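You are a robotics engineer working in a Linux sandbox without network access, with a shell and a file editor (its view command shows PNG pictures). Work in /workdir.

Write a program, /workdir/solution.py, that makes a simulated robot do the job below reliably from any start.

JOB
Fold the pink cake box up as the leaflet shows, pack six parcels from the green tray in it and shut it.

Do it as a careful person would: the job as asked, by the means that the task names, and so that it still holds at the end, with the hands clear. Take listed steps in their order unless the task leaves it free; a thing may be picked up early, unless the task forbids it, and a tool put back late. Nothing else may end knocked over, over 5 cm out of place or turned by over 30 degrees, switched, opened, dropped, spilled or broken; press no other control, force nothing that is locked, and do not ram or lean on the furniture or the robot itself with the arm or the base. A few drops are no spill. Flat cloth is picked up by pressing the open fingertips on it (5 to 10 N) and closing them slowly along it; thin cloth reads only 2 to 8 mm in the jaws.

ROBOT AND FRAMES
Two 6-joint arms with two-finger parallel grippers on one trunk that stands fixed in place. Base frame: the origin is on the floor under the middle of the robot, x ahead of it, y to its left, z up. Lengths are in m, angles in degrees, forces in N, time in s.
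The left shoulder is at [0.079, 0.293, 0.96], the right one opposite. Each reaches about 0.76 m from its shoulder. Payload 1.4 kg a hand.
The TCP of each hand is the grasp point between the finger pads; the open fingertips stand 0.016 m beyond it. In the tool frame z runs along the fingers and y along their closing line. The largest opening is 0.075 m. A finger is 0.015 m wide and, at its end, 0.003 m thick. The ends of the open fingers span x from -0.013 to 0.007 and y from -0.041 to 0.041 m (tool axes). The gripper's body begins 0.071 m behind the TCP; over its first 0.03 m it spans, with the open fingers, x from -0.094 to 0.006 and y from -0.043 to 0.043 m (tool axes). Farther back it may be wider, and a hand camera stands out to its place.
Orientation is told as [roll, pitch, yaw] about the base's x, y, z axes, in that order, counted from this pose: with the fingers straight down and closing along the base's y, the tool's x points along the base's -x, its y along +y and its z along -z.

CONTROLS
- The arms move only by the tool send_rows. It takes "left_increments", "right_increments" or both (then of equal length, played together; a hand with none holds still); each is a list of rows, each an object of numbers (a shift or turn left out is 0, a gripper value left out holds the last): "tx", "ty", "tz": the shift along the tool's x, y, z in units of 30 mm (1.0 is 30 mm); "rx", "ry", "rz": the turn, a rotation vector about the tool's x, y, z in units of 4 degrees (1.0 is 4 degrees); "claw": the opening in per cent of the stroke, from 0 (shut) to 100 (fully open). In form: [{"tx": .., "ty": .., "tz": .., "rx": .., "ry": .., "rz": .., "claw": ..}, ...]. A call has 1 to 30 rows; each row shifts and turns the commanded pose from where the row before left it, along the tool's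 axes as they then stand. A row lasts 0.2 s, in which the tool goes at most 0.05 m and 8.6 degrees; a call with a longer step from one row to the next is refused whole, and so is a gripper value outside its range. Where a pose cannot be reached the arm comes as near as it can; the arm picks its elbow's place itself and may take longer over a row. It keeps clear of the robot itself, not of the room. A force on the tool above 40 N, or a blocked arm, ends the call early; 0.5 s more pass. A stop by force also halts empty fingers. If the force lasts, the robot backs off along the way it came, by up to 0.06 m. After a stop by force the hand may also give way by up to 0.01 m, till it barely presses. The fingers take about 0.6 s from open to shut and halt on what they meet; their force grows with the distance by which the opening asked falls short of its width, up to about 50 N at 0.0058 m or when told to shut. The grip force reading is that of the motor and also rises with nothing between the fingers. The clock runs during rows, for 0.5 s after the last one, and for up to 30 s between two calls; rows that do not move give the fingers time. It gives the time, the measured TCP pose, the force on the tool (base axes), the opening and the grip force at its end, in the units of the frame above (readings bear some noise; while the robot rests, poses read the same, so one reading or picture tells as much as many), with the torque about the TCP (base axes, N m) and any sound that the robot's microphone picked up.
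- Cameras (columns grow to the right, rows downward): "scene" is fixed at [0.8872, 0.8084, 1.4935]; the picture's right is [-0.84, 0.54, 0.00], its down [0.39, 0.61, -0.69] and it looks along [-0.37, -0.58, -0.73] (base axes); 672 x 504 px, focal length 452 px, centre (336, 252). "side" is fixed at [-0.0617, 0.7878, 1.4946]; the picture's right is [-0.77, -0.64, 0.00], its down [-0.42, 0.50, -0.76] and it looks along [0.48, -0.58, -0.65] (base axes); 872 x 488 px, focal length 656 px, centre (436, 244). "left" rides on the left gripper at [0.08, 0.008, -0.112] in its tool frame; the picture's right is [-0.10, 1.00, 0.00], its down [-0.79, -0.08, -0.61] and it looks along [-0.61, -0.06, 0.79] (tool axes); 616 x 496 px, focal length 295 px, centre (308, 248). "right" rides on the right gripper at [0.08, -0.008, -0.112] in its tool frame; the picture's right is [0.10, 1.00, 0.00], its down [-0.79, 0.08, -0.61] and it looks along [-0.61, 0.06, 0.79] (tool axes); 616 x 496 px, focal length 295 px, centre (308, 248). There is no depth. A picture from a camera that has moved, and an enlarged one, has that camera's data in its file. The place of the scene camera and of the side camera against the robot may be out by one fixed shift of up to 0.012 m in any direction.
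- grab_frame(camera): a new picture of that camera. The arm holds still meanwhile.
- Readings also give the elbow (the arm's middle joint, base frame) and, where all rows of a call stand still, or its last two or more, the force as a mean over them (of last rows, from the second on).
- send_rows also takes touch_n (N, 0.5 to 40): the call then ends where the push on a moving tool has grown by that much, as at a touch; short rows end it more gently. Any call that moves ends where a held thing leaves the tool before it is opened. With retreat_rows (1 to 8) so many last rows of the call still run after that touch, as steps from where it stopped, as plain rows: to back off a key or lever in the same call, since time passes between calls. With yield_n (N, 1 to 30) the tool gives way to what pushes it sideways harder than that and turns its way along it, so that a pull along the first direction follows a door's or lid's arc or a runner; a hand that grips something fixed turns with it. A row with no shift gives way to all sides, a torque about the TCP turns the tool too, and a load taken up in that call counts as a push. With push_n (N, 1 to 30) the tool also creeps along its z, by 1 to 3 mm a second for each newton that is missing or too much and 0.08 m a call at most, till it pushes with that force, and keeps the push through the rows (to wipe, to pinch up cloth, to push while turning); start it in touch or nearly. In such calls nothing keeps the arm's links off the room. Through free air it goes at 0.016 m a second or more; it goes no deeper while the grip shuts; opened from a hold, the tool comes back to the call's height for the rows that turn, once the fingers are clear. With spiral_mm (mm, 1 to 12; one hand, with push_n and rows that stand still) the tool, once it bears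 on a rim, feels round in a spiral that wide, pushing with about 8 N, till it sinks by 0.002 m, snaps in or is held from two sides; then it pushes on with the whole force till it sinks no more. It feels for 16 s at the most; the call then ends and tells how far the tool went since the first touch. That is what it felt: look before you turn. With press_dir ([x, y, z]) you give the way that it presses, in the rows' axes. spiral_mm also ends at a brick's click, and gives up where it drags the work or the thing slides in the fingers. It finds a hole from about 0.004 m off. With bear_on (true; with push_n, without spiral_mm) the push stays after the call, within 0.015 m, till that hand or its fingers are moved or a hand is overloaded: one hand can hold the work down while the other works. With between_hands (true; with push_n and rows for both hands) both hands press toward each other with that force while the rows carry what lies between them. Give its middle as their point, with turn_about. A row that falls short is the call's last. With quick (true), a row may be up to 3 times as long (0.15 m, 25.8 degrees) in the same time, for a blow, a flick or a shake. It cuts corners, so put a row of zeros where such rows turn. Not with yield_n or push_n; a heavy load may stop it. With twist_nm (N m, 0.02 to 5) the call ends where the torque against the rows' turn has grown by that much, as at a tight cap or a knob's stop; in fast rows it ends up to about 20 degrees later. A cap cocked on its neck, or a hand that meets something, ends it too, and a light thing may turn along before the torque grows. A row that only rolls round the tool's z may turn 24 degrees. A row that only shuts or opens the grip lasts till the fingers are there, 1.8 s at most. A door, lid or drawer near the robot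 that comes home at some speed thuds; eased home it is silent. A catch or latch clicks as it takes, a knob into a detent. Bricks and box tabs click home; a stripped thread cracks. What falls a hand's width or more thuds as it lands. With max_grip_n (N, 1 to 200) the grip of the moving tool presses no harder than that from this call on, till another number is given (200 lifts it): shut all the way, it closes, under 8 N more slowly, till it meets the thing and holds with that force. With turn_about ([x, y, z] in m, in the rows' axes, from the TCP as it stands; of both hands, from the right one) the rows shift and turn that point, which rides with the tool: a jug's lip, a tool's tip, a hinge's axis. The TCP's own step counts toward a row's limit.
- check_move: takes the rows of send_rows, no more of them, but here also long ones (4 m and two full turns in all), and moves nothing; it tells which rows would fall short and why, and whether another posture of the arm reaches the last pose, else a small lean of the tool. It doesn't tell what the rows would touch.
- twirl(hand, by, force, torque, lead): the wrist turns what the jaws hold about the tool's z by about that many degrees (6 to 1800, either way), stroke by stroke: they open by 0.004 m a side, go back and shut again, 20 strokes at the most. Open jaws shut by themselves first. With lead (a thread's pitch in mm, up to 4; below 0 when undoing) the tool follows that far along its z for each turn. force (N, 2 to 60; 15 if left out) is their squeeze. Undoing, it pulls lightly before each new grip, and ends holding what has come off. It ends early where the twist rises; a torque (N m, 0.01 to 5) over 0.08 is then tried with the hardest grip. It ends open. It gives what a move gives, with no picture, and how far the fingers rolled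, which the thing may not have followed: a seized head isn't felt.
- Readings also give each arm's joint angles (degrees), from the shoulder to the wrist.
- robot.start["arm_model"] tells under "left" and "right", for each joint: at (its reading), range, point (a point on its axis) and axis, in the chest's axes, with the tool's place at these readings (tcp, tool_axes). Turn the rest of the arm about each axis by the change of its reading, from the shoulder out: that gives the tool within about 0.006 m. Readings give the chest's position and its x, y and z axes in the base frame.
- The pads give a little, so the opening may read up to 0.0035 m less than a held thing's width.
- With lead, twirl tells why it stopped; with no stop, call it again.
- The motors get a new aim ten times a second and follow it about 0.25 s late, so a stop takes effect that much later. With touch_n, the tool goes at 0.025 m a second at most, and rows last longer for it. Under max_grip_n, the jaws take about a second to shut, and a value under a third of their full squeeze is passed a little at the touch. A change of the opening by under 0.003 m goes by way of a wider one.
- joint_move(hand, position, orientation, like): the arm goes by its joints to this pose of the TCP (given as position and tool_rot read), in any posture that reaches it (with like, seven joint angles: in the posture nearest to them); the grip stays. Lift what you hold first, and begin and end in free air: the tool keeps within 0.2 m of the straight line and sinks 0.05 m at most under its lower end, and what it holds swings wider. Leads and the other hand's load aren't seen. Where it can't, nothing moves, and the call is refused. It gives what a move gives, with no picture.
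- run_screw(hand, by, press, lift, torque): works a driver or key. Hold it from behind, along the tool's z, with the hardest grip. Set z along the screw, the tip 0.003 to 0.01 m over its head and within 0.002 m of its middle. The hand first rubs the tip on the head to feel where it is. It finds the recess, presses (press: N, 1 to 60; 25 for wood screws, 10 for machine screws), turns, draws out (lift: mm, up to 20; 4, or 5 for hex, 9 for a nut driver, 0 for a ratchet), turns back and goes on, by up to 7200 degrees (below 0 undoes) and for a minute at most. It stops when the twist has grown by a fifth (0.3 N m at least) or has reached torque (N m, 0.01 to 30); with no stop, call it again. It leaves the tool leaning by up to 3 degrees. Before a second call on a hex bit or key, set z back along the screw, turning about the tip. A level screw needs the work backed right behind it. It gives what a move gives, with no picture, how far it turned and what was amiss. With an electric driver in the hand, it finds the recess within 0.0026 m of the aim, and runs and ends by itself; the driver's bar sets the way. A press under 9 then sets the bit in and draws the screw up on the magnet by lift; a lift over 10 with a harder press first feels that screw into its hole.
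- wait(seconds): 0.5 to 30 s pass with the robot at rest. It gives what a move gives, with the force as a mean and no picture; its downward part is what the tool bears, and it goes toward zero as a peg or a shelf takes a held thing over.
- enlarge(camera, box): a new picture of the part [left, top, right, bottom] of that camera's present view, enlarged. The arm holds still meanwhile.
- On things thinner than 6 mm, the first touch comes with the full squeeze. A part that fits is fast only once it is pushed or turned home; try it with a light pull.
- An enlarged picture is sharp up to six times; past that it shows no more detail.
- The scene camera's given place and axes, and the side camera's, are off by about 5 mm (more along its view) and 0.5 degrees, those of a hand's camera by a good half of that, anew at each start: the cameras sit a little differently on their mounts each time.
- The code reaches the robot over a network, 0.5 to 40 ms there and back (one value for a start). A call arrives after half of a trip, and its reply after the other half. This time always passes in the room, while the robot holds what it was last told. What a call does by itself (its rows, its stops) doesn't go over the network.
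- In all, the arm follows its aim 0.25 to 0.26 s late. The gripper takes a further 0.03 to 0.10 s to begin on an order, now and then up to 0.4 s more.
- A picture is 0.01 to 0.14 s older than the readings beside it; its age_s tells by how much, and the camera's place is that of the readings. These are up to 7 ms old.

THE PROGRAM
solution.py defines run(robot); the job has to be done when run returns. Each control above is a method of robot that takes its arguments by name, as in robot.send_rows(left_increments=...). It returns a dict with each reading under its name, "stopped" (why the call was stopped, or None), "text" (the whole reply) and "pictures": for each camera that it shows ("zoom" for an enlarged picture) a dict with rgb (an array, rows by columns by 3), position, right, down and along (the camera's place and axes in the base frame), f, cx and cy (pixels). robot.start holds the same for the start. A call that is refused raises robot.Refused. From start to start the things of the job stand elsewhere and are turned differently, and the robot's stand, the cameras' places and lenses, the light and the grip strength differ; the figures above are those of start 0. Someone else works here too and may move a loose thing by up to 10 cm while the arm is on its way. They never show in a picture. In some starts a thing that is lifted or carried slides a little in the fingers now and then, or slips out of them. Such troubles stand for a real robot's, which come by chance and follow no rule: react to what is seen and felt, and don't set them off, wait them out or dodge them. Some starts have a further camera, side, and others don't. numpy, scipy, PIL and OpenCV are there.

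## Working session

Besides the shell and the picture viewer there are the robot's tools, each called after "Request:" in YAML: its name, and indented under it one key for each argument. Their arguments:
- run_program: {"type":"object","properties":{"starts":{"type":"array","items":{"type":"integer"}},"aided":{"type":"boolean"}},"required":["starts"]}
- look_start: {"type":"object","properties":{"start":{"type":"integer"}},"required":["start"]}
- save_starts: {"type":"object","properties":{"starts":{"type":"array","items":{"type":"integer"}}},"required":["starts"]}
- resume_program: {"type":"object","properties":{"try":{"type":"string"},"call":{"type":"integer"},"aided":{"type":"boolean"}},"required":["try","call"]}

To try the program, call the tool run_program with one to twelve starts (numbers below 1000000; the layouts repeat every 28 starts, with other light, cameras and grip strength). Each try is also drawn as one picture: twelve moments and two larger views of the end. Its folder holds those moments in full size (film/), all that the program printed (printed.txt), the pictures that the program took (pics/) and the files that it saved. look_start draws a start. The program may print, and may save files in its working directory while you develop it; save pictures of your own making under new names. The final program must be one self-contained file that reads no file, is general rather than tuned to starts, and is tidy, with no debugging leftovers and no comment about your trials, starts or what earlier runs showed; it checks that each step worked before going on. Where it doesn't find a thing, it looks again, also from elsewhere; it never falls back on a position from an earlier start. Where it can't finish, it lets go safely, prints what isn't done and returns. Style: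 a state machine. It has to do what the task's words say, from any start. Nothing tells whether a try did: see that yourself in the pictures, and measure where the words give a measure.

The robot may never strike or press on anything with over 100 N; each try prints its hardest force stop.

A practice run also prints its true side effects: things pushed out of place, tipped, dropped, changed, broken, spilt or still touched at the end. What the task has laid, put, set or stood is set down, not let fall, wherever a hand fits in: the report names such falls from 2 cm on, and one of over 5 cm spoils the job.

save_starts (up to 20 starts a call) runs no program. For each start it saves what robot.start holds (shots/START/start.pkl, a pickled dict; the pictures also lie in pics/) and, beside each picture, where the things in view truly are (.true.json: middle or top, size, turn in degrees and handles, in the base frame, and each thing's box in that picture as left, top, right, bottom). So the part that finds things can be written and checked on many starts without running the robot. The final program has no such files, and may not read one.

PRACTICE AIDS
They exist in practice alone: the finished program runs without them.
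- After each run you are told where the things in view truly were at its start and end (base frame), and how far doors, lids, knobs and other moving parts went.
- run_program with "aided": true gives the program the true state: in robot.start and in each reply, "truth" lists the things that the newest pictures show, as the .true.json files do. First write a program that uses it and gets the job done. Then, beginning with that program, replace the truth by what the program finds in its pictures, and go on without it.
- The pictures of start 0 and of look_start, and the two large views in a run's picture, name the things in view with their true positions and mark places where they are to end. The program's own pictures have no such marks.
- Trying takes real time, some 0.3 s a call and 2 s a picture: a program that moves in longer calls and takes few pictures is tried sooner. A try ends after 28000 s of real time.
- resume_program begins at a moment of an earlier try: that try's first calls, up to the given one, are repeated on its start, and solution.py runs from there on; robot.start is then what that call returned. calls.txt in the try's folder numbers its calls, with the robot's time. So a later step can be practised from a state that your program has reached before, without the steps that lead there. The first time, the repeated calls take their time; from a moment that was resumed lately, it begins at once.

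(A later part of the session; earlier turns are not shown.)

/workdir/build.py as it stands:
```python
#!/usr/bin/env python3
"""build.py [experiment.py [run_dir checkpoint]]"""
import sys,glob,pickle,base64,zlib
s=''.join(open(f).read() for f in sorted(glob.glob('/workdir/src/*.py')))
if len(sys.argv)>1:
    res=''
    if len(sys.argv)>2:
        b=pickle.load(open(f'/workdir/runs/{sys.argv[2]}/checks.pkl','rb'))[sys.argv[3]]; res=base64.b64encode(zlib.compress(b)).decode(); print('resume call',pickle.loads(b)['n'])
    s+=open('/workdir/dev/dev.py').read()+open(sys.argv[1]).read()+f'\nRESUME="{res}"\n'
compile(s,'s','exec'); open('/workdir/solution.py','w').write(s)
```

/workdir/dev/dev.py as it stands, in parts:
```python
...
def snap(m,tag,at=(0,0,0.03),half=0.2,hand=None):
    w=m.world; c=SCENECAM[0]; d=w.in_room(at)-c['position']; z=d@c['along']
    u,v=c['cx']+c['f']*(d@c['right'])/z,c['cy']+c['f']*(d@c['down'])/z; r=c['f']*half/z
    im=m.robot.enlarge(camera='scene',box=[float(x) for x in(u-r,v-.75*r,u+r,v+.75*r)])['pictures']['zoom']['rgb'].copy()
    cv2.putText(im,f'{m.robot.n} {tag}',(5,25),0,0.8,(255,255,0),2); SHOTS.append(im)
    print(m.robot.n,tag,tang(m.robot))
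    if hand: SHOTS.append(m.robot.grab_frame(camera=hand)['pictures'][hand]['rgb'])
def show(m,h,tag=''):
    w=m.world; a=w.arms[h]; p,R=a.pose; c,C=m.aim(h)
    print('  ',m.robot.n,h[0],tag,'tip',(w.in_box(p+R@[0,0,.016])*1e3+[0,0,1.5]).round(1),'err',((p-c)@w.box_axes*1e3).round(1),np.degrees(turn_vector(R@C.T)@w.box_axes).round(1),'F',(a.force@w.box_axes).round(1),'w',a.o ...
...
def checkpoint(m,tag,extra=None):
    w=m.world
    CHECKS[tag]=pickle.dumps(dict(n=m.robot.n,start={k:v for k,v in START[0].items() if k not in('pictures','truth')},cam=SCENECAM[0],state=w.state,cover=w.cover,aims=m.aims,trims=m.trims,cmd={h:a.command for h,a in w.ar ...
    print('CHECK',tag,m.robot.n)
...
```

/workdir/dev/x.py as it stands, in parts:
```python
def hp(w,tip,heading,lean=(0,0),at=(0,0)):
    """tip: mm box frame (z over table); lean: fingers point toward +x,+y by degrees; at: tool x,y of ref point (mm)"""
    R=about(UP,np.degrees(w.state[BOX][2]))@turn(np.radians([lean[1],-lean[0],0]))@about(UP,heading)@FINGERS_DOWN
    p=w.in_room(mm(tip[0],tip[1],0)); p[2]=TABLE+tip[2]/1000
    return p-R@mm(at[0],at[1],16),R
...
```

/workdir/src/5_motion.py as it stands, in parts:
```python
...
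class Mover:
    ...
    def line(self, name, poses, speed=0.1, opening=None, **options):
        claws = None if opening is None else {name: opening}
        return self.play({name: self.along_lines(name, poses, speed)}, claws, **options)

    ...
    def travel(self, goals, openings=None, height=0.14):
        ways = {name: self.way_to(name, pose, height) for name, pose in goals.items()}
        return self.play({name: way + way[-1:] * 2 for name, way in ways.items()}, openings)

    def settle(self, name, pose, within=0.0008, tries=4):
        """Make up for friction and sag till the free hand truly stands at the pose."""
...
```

View /workdir/pics/shots0.png

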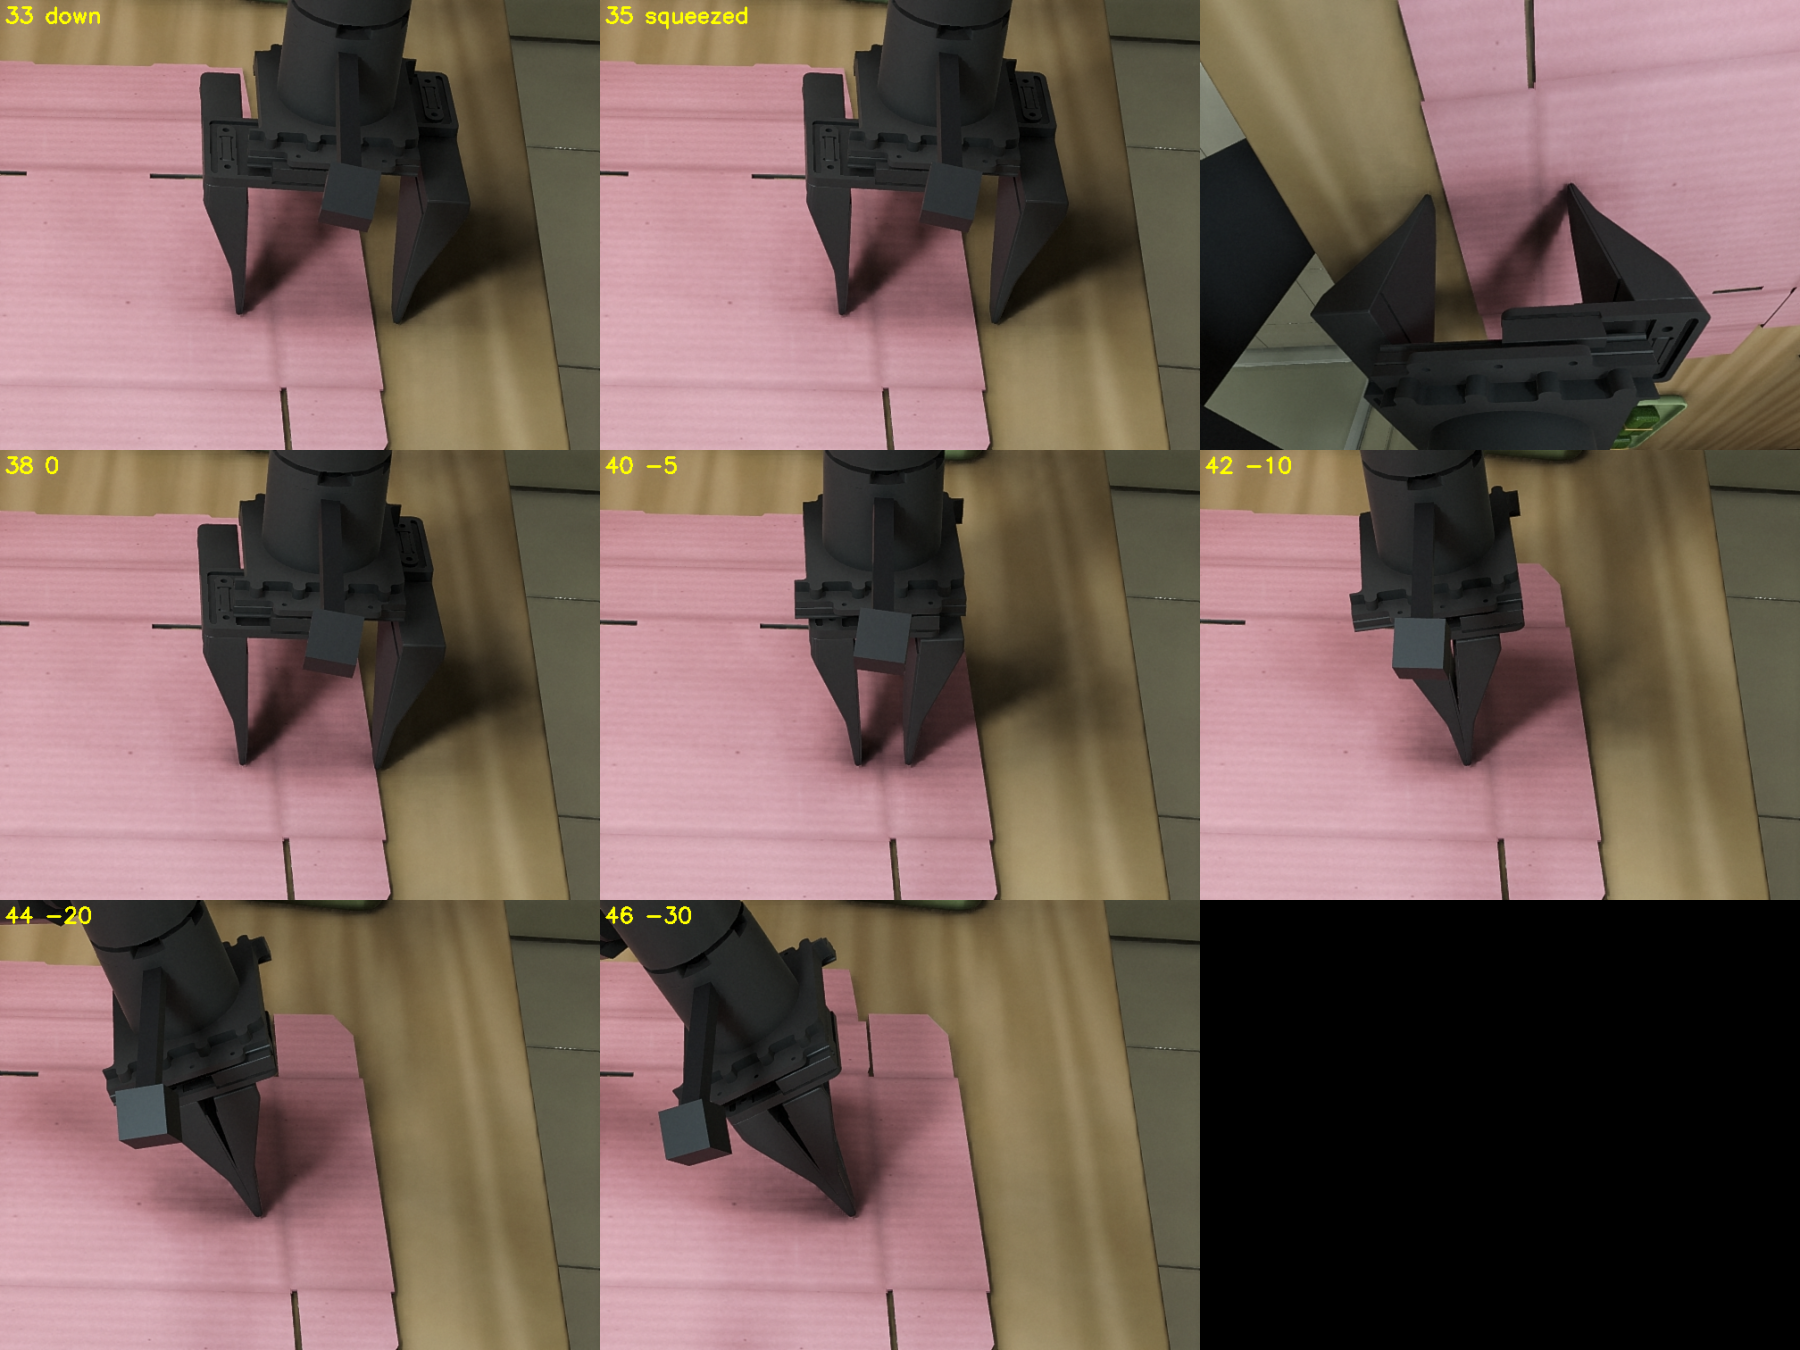

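```bash
cd /workdir; cat > dev/e3.py <<'E'
def experiment(m,extra):
    w=m.world
    m.travel({'left':hp(w,(-160,70,60),-90)},{'left':0.0})
    Q=lambda z:hp(w,(60,-75,z),80,(0,30))
    m.travel({'right':Q(15)},{'right':0.0}); m.settle('right',Q(15)); m.line('right',[Q(-3)]*3,speed=.03); show(m,'right')
    checkpoint(m,'held')
    h='left'
    for lean,op,at,off in ((0,0.0,(0,3),0),(30,0.05,(0,-25),0)):
        T=lambda x,z:hp(w,(x,70,z),-90,(lean,0),at)
        m.line(h,[T(-160,40),T(-150,10)],opening=op); m.settle(h,T(-150,10)); show(m,h)
        z0=1.0+(1.5 if lean else 0)
        m.line(h,[T(-150,z0)]*3,speed=.03); show(m,h)
        m.line(h,[T(-140,z0)]*3,speed=.03); show(m,h)
        snap(m,'touch',(-0.1,0.03,0.03),0.13)
        for a in (10,25,50):
            P=T(-94.55-45*np.cos(np.radians(a)),45*np.sin(np.radians(a))+z0); m.line(h,[P,P],speed=.02); show(m,h,str(a)); snap(m,str(a),(-0.1,0.03,0.03),0.13)
        m.line(h,[T(-165,30)]); snap(m,'released',(-0.1,0.03,0.03),0.13)
        if [t for t in m.robot.truth if t['name'].endswith('left side')][0]['now']>5: break
E
cat dev/common.py dev/e3.py > dev/x.py; ./build.py dev/x.py 008_start18 cal
```

```text
resume call 29
```

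Request:
resume_program:
  try: "runs/008_start18"
  call: 29
  aided: true

```text
start 18: the program ran to its end; ended at 87 s after 34 calls; force stops 0; side effects: cake box is still touched; picture: runs/010_start18/film.png
truly, at the start (base frame, m): pink cake box middle [0.433, 0.112, 0.721], turned 5.0 degrees; parcel middle [0.474, -0.32, 0.733], turned 89.0 degrees; pink cake box inside top [0.433, 0.114, 0.723], turned 5.0 degrees; parcel middle [0.481, -0.227, 0.733], turned 82.0 degrees; parcel middle [0.396, -0.315, 0.733], turned 84.0 degrees; parcel middle [0.403, -0.221, 0.733], turned 91.0 degrees; parcel middle [0.318, -0.309, 0.733], turned 88.0 degrees; parcel middle [0.325, -0.215, 0.733], turned 83.0 degrees; pink cake box left front ear middle [0.324, -0.01, 0.721], turned to -0.0 degrees (shut 90.0, open 0.0); pink cake box left side middle [0.315, 0.102, 0.721], turned to 0.0 degrees (shut 90.0, open 0.0); pink cake box front wall middle [0.443, 0.001, 0.721], turned to -0.0 degrees (shut 90.0, open 0.0); pink cake box wall top middle [0.445, -0.026, 0.721], turned to -0.0 degrees (shut 90.0, open 0.0); pink cake box inner wall middle [0.448, -0.054, 0.721], turned to -0.0 degrees (shut 90.0, open 0.0); pink cake box left back ear middle [0.305, 0.212, 0.721], turned to 0.0 degrees (shut 90.0, open 0.0); green tray middle [0.399, -0.268, 0.726], turned 86.0 degrees; pink cake box back wall middle [0.424, 0.223, 0.721], turned to -0.0 degrees (shut 90.0, open 0.0)
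truly, at the end (base frame, m): pink cake box middle [0.434, 0.114, 0.721], turned 4.0 degrees; parcel middle [0.474, -0.32, 0.733], turned 89.0 degrees; pink cake box inside top [0.434, 0.116, 0.723], turned 4.0 degrees; parcel middle [0.481, -0.227, 0.733], turned 82.0 degrees; parcel middle [0.396, -0.315, 0.733], turned 84.0 degrees; parcel middle [0.403, -0.221, 0.733], turned 91.0 degrees; parcel middle [0.318, -0.309, 0.733], turned 88.0 degrees; parcel middle [0.325, -0.215, 0.733], turned 83.0 degrees; pink cake box right front ear middle [0.562, 0.011, 0.721], turned to 0.0 degrees (shut 90.0, open 0.0); pink cake box front wall middle [0.443, 0.003, 0.721], turned to 0.0 degrees (shut 90.0, open 0.0); pink cake box left back ear middle [0.307, 0.215, 0.722], turned to -0.0 degrees (shut 90.0, open 0.0); pink cake box wall top middle [0.445, -0.025, 0.722], turned to -0.0 degrees (shut 90.0, open 0.0); pink cake box left side middle [0.316, 0.105, 0.722], turned to -0.0 degrees (shut 90.0, open 0.0); pink cake box inner wall middle [0.447, -0.052, 0.722], turned to -0.0 degrees (shut 90.0, open 0.0); pink cake box right side middle [0.553, 0.123, 0.722], turned to 0.0 degrees (shut 90.0, open 0.0); pink cake box back wall middle [0.426, 0.225, 0.722], turned to -0.0 degrees (shut 90.0, open 0.0)
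truly, parts that move: pink cake box left front ear turns from 90 (shut) to 0 (open) degrees: -0 at the start, -0 to -0 on the way, -0 at the end; pink cake box left side turns from 90 (shut) to 0 (open) degrees: 0 at the start, 0 to 0 on the way, -0 at the end; pink cake box front wall turns from 90 (shut) to 0 (open) degrees: -0 at the start, -0 to -0 on the way, 0 at the end; pink cake box wall top turns from 90 (shut) to 0 (open) degrees: -0 at the start, -0 to -0 on the way, -0 at the end; pink cake box inner wall turns from 90 (shut) to 0 (open) degrees: -0 at the start, -0 to -0 on the way, -0 at the end; pink cake box left back ear turns from 90 (shut) to 0 (open) degrees: 0 at the start, 0 to 0 on the way, -0 at the end; pink cake box back wall turns from 90 (shut) to 0 (open) degrees: -0 at the start, -0 to -0 on the way, -0 at the end; pink cake box left lid wing turns from 90 (shut) to 0 (open) degrees: 0 at the start, 0 to 0 on the way, -0 at the end
-2.5] [-0.3  0.3  0.5] F [-1.  -0.5 -2.6] w 0.0 39.6
45 50  | [([0.433, 0.113, 0.721], 5.0, 0)]
47 released  | [([0.433, 0.113, 0.721], 5.0, 0)]
   52 l  tip [-128.7   69.6   22.1] err [-0.1 -0.3 -0.3] [-0.4  0.7  0.4] F [ 0.7 -1.4 -1.7] w 0.0498 0.0
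   53 l  tip [-129.4   71.    16.8] err [-0.9  1.   1.9] [-0.2  0.8  0.4] F [-0.4 -0.5  2. ] w 0.0498 0.1
   54 l  tip [-119.2   73.2   16.6] err [-0.7  3.1  1.7] [0.1 0.5 0.8] F [-2.1  1.3  1.9] w 0.0498 0.1
55 touch  | [([0.434, 0.114, 0.722], 4.0, 0)]
   56 l 10 tip [-116.4   70.5   22.8] err [0.9 0.5 0. ] [-0.4  0.1  0.6] F [ 0.2 -1.3 -3.2] w 0.0498 0.0
57 10  | [([0.434, 0.114, 0.721], 4.0, 0)]
   58 l 25 tip [-111.8   70.7   35.5] err [1.9 0.6 1.5] [-0.2 -0.1  0.7] F [-0.4  0.2 -2.7] w 0.0498 0.1
59 25  | [([0.434, 0.114, 0.721], 4.0, 0)]
   60 l 50 tip [-100.6   71.9   50.7] err [1.2 1.8 1.2] [-0.1 -0.2  0.6] F [-0.8 -0.4 -2.9] w 0.0498 0.1
61 50  | [([0.434, 0.114, 0.721], 4.0, 0)]
63 released  | [([0.434, 0.114, 0.721], 4.0, 0)]
```

```bash
cd /workdir; ./p
```

```text
/workdir/runs/010_start18
   33 r  tip [ 58.6 -75.6   3.2] err [-1.4 -0.5  6.2] [-0.3  0.3 -0.7] F [-3.2 -3.  10.2] w 0.0 40.4
CHECK held 33
   36 l  tip [-152.9   69.6    9.4] err [ 0.2 -0.4 -0.6] [0.3 0.2 0.3] F [ 1.7 -2.2 -1.5] w 0.0 39.8
   37 l  tip [-153.9   71.1    1.2] err [-0.8  1.   0.3] [0.4 0.3 0.3] F [-0.8  0.2  5.4] w 0.0 40.1
   38 l  tip [-152.6   71.7    1.7] err [-9.   1.5  0.7] [0.6 2.  1.1] F [-4.4  0.6  4.6] w 0.0 40.4
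39 touch  | [([0.433, 0.112, 0.721], 5.0, 0)]
   40 l 10 tip [-143.9   68.6    6.4] err [-1.9 -1.3 -2.4] [-0.3  0.4  0.5] F [-0.5  0.2 -1.5] w 0.0 39.7
41 10  | [([0.433, 0.112, 0.721], 5.0, 0)]
   42 l 25 tip [-138.9   67.9   17.7] err [-0.4 -2.  -2.3] [-0.3  0.3  0.5] F [-0.6 -0.7 -2.4] w 0.0 40.6
43 25  | [([0.433, 0.112, 0.721], 5.0, 0)]
   44 l 50 tip [-127.6   69.1   33. ] err [-1.  -0.8 -2.5] [-0.3  0.3  0.5] F [-1.  -0.5 -2.6] w 0.0 39.6
45 50  | [([0.433, 0.113, 0.721], 5.0, 0)]
47 released  | [([0.433, 0.113, 0.721], 5.0, 0)]
   52 l  tip [-128.7   69.6   22.1] err [-0.1 -0.3 -0.3] [-0.4  0.7  0.4] F [ 0.7 -1.4 -1.7] w 0.0498 0.0
   53 l  tip [-129.4   71.    16.8] err [-0.9  1.   1.9] [-0.2  0.8  0.4] F [-0.4 -0.5  2. ] w 0.0498 0.1
   54 l  tip [-119.2   73.2   16.6] err [-0.7  3.1  1.7] [0.1 0.5 0.8] F [-2.1  1.3  1.9] w 0.0498 0.1
55 touch  | [([0.434, 0.114, 0.722], 4.0, 0)]
   56 l 10 tip [-116.4   70.5   22.8] err [0.9 0.5 0. ] [-0.4  0.1  0.6] F [ 0.2 -1.3 -3.2] w 0.0498 0.0
57 10  | [([0.434, 0.114, 0.721], 4.0, 0)]
   58 l 25 tip [-111.8   70.7   35.5] err [1.9 0.6 1.5] [-0.2 -0.1  0.7] F [-0.4  0.2 -2.7] w 0.0498 0.1
59 25  | [([0.434, 0.114, 0.721], 4.0, 0)]
   60 l 50 tip [-100.6   71.9   50.7] err [1.2 1.8 1.2] [-0.1 -0.2  0.6] F [-0.8 -0.4 -2.9] w 0.0498 0.1
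61 50  | [([0.434, 0.114, 0.721], 4.0, 0)]
63 released  | [([0.434, 0.114, 0.721], 4.0, 0)]
```

```bash
cd /workdir; ls; wc -l src/*.py dev/*.py; cat build.py p
```

```text
build.py
dev
p
pics
rect.py
runs
sheet.py
shots
solution.py
src
start0
   44 src/1_basics.py
   82 src/2_box.py
  129 src/3_arm.py
  296 src/4_sight.py
  138 src/5_motion.py
   25 dev/a1.py
   35 dev/a2.py
   19 dev/a3.py
   10 dev/a4.py
   74 dev/base.py
   24 dev/common.py
   58 dev/dev.py
   19 dev/e1.py
   31 dev/e2.py
   18 dev/e3.py
   10 dev/e4.py
   42 dev/fit0.py
   13 dev/lib.py
   82 dev/model.py
   42 dev/x.py
 1191 total
#!/usr/bin/env python3
"""build.py [experiment.py [run_dir checkpoint]]"""
import sys,glob,pickle,base64,zlib
s=''.join(open(f).read() for f in sorted(glob.glob('/workdir/src/*.py')))
if len(sys.argv)>1:
    res=''
    if len(sys.argv)>2:
        b=pickle.load(open(f'/workdir/runs/{sys.argv[2]}/checks.pkl','rb'))[sys.argv[3]]; res=base64.b64encode(zlib.compress(b)).decode(); print('resume call',pickle.loads(b)['n'])
    s+=open('/workdir/dev/dev.py').read()+open(sys.argv[1]).read()+f'\nRESUME="{res}"\n'
compile(s,'s','exec'); open('/workdir/solution.py','w').write(s)
#!/bin/bash
d=$(ls -d /workdir/runs/* | tail -1); [ -n "$1" ] && d=$(ls -d /workdir/runs/$1* | tail -1); echo $d; grep -v '^$' $d/printed.txt | cut -c1-${W:-200}; cp $d/shots*.png /workdir/pics/ 2>/dev/null
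```

```bash
cd /workdir; cat src/1_basics.py src/2_box.py src/3_arm.py
```

```text
"""Fold the pink cake box, pack the six parcels and shut it."""
import cv2
import numpy as np
from scipy.spatial.transform import Rotation

TABLE = 0.72
UP = np.array([0., 0., 1.])
FINGERS_DOWN = np.diag([-1., 1., -1.])


class Trouble(Exception):
    """A step did not turn out as it should."""


def unit(v):
    v = np.asarray(v, float)
    return v / np.linalg.norm(v)


def turn(vector):
    """Rotation matrix of a rotation vector."""
    return cv2.Rodrigues(np.asarray(vector, float))[0]


def turn_vector(matrix):
    return Rotation.from_matrix(matrix).as_rotvec()


def about(axis, degrees):
    return turn(unit(axis) * np.radians(degrees))


def nearest_rotation(matrix):
    u, _, v = np.linalg.svd(matrix)
    return u @ v


def cross(a, b):
    return a[..., [1, 2, 0]] * b[..., [2, 0, 1]] - a[..., [2, 0, 1]] * b[..., [1, 2, 0]]


def mm(*values):
    return np.array(values, float) / 1000


# ---------------------------------------------------------------- the box
CARD = 0.003


def _mirror(outline):
    return [(-x, y) for x, y in outline[::-1]]


def _both(half):
    return half + _mirror(half)


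def _panels():
    """name -> (parent, a point of the hinge, outward direction, outline); flat, in mm."""
    side = [(94.55, -83.2), (143.6, -83.2), (143.6, 83.2), (94.55, 83.2)]
    front_ear = [(97.5, -142), (131.7, -142), (141.7, -122.5), (141.7, -83.2), (97.5, -83.2)]
    back_ear = [(97.5, 83.2), (141.7, 83.2), (141.7, 119.7), (132, 139), (97.5, 139)]
    wing = [(90, 142), (99.5, 144.6), (107, 150), (114.8, 158.7), (123, 172), (131, 187),
            (131, 275), (90, 290.5)]
    panels = {
        'floor': (None, (0, 0), (0, 1), _both([(94.55, -86.6), (94.55, 86.6)])),
        'front': ('floor', (0, -86.6), (0, -1), _both([(96, -135.7), (96, -91), (94.55, -86.6)])),
        'rim': ('front', (0, -135.7), (0, -1), _both([(92, -142.3), (92, -135.7)])),
        'inner': ('rim', (0, -142.3), (0, -1),
                  _both([(34.6, -188), (36, -191), (68, -191), (69.3, -188), (89.2, -188), (91.7, -142.3)])),
        'back': ('floor', (0, 86.6), (0, 1), _both([(94.5, 86.6), (94.5, 136)])),
        'lid': ('back', (0, 136), (0, 1), _both([(90.3, 136), (90.3, 298)])),
        'tuck': ('lid', (0, 298), (0, 1), _both([(85.3, 298), (74, 338)])),
    }
    for name, sign, flip in (('far', 1, list), ('near', -1, _mirror)):
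        panels[name] = ('floor', (sign * 94.55, 0), (sign, 0), flip(side))
        panels[name + ' front ear'] = (name, (0, -83.2), (0, -1), flip(front_ear))
        panels[name + ' back ear'] = (name, (0, 83.2), (0, 1), flip(back_ear))
        panels[name + ' wing'] = ('lid', (sign * 90, 0), (sign, 0), flip(wing))
    return {name: (parent, np.array([*hinge, 0]) / 1000, np.array([*out, 0.]), np.array(outline) / 1000)
            for name, (parent, hinge, out, outline) in panels.items()}


PANELS = _panels()
SLOTS = [np.array(o) / 1000 for s in ([(33.8, -81.8), (33.8, -77.1), (70.3, -77.1), (70.3, -81.8)],)
         for o in (s, _mirror(s))]


def inside(outline, points):
    """Which of the points lie within the polygon."""
    x, y = points[:, 0, None], points[:, 1, None]
    (x0, y0), (x1, y1) = outline.T, np.roll(outline, -1, 0).T
    crosses = ((y0 > y) != (y1 > y)) & (x < x0 + (y - y0) * (x1 - x0) / (y1 - y0 + 1e-12))
    return crosses.sum(1) % 2 == 1


def _edge_samples(spacing=0.004):
    """Points along the cut edges: their panel, place and outward normal in the flat blank."""
    owner, place, normal = [], [], []
    for index, (name, (_, _, _, outline)) in enumerate(PANELS.items()):
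        for loop in [outline] + (SLOTS if name == 'floor' else []):
            for a, b in zip(loop, np.roll(loop, -1, 0)):
                count = int(np.linalg.norm(b - a) / spacing)
                out = unit([(b - a)[1], (a - b)[0]])
                for t in (np.arange(count) + 0.5) / max(count, 1):
                    point = a + t * (b - a)
                    beyond = (point + 0.0008 * out)[None]
                    if loop is not outline or not any(inside(p[3], beyond)[0] for p in PANELS.values()):
                        owner.append(index), place.append([*point, 0]), normal.append([*out, 0])
    return np.array(owner), np.array(place), np.array(normal)


EDGE_OWNER, EDGE_PLACE, EDGE_NORMAL = _edge_samples()


def panel_frames(angles):
    """Turn and shift of each panel from the flat blank to the box's frame."""
    frames = {}
    for name, (parent, hinge, out, _) in PANELS.items():
        if parent is None:
            frames[name] = np.eye(3), np.zeros(3)
            continue
        turn, shift = frames[parent]
        fold = turn @ cv2.Rodrigues(np.array([out[1], -out[0], 0]) * np.radians(angles.get(name, 0.)))[0]
        frames[name] = fold, turn @ hinge + shift - fold @ hinge
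    return frames


# ---------------------------------------------------------------- the arms
FINGERTIP = 0.016
STROKE = 0.075
JOINTS = [0, 1, 3, 4, 5, 6]
# The errors of an arm: a small turn and shift ahead of each joint, each joint's sag per N m,
# and the turn and shift of the camera on its mount.
ARM_ERRORS = 48
SAG, MOUNT = slice(36, 42), slice(42, 48)
USUAL_SAG = np.radians([0, 0.03, 0.05, 0.5, 0.6, 0])


def finger_points(side, opening):
    """Corners of a finger in the tool's frame."""
    profile = mm((6, 16, 3), (-7, 16, 3), (6, -14, 8), (-33, -14, 7), (6, -53, 24), (-65, -40, 14),
                 (-94, -48, 22), (-94, -66, 22), (6, -66, 24))
    return np.array([(x, side * (opening / 2 + y), z) for x, z, thick in profile for y in (0, thick)])


def block_points(low, high):
    return mm(*[(x, y, z) for x in (low[0], high[0]) for y in (low[1], high[1]) for z in (low[2], high[2])])


PALM = block_points((-96, -45, -85), (7, 45, -63))
WRIST = block_points((-92, -30, -190), (-14, 30, -85))
STALK = block_points((-20, -20, -134), (100, 20, -98))


class Arm:
    """Kinematics of one arm, as its motors read it and as it truly stands."""

    def __init__(self, name, start, errors):
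        model, chest = start['arm_model'][name], np.round(start['chest position'], 3)
        self.name, self.errors = name, errors
        self.home = np.radians(model['at'])[JOINTS]
        self.limits = np.radians(model['range'])[JOINTS]
        self.points = np.array(model['point'])[JOINTS] + chest
        self.axes = np.array([unit(a) for a in np.array(model['axis'])[JOINTS]])
        self.tcp = np.array(model['tcp']) + chest
        self.tool = nearest_rotation(np.array(model['tool_axes']).T)
        self.read(start)
        self.command = self.reading

    def error_spread(self):
        spread = np.zeros(ARM_ERRORS)
        for i, axis in enumerate(self.axes):
            spread[6 * i:6 * i + 6] = [np.radians(0.3)] * 3 + [0.0008] * 3
        spread[:6] = [np.radians(1.0)] * 3 + [0.003] * 3
        spread[SAG] = np.radians([1e-3, 0.05, 0.15, 0.3, 0.3, 0.1])
        spread[MOUNT] = [np.radians(0.35)] * 3 + [0.004] * 3
        cover = np.diag(spread ** 2)
        for i, axis in enumerate(self.axes):
            cover[6 * i:6 * i + 3, 6 * i:6 * i + 3] += np.outer(axis, axis) * np.radians(1.2 if i < 2 else 2.2) ** 2
        return cover

    def read(self, reply):
        name = self.name
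        self.joints = np.radians(reply[name + '_joint angles'])[JOINTS]
        self.reading = (np.array(reply[name + '_position']),
                        Rotation.from_euler('xyz', reply[name + '_tool_rot'], degrees=True).as_matrix() @ FINGERS_DOWN)
        self.opening = reply[name + '_grip_width']
        self.force = np.array(reply.get(name + '_mean force', reply[name + '_ft_force']))

    def chain(self, joints, errors=None):
        """TCP, tool axes, and for each joint its point, its axis and the axes of the link ahead of it."""
        links, points = np.zeros((6, 3, 3)), np.zeros((6, 3))
        axes, shift = np.eye(3), np.zeros(3)
        for i in range(6):
            links[i], points[i] = axes, axes @ self.points[i] + shift
            if errors is not None:
                points[i] += axes @ errors[6 * i + 3:6 * i + 6]
                axes = axes @ turn(errors[6 * i:6 * i + 3])
            axes = axes @ turn(self.axes[i] * (joints[i] - self.home[i]))
            shift = points[i] - axes @ self.points[i]
        return axes @ self.tcp + shift, axes @ self.tool, points, np.einsum('ijk,ik->ij', links, self.axes), links

    def weight_torques(self, joints):
        tcp, tool, points, axes, _ = self.chain(joints)
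        centres = np.array([points[0], (points[1] + points[2]) / 2, (points[2] + points[3]) / 2,
                            points[4], points[5], tcp + tool @ mm(-40, 0, -100)])
        weights = 9.81 * np.array([0, 1.5, 1.0, 0.45, 0.4, 0.7])
        levers = np.array([weights[i:] @ (centres[i:] - points[i]) for i in range(6)])
        return (cross(levers, -UP) * axes).sum(1)

    def true_chain(self, joints):
        return self.chain(joints + (USUAL_SAG + self.errors[SAG]) * self.weight_torques(joints), self.errors)

    def corrected(self, place, axes):
        """Where a frame on the hand truly is that the motors read at this place."""
        (read_tcp, read_tool), (tcp, tool) = self.chain(self.joints)[:2], self.true_chain(self.joints)[:2]
        change = tool @ read_tool.T
        return tcp + change @ (place - read_tcp), change @ axes

    @property
    def pose(self):
        return self.corrected(*self.reading)

    def solve(self, tcp, tool, seed=None, margin=3.):
        """Joint readings that bring the hand truly to this pose, or None."""
        low, high = self.limits[:, 0] + np.radians(margin), self.limits[:, 1] - np.radians(margin)
        if seed is None:
            swing = np.arctan2(*(tcp - self.points[0])[1::-1]) * self.axes[0, 2]
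            roll = np.arctan2(-tool[1, 0], -tool[0, 0]) * self.axes[5, 2] + swing
            seed = np.array([swing, 0.7, 1.6, 0.8, 1.57, (roll + np.pi) % (2 * np.pi) - np.pi])
        joints, last = np.clip(seed, low, high), np.inf
        for _ in range(40):
            place, axes, points, joint_axes, _ = self.true_chain(joints)
            miss = np.r_[tcp - place, 0.2 * turn_vector(tool @ axes.T)]
            size = np.linalg.norm(miss)
            if size < 1e-4:
                return joints
            if abs(last - size) < 2e-5:
                break
            slopes = np.vstack([cross(joint_axes, place - points).T, 0.2 * joint_axes.T])
            step = slopes.T @ np.linalg.solve(slopes @ slopes.T + 5e-5 * np.eye(6), miss)
            joints, last = np.clip(joints + step * min(1, 0.4 / np.abs(step).max()), low, high), size
        return None

    def hand_parts(self, opening=None):
        opening = self.opening if opening is None else opening
        return [finger_points(1, opening), finger_points(-1, opening), PALM, WRIST, STALK]

    def bodies(self):
        """The arm as convex point clouds in the room, the hand's parts first."""
        tcp, tool, points = self.true_chain(self.joints)[:3]
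        ball = np.vstack([np.eye(3), -np.eye(3), block_points((-600,) * 3, (600,) * 3)])
        links = [np.vstack([points[i] + 0.05 * ball, points[i + 1] + 0.05 * ball]) for i in range(1, 5)]
        return [tcp + part @ tool.T for part in self.hand_parts()] + links
```

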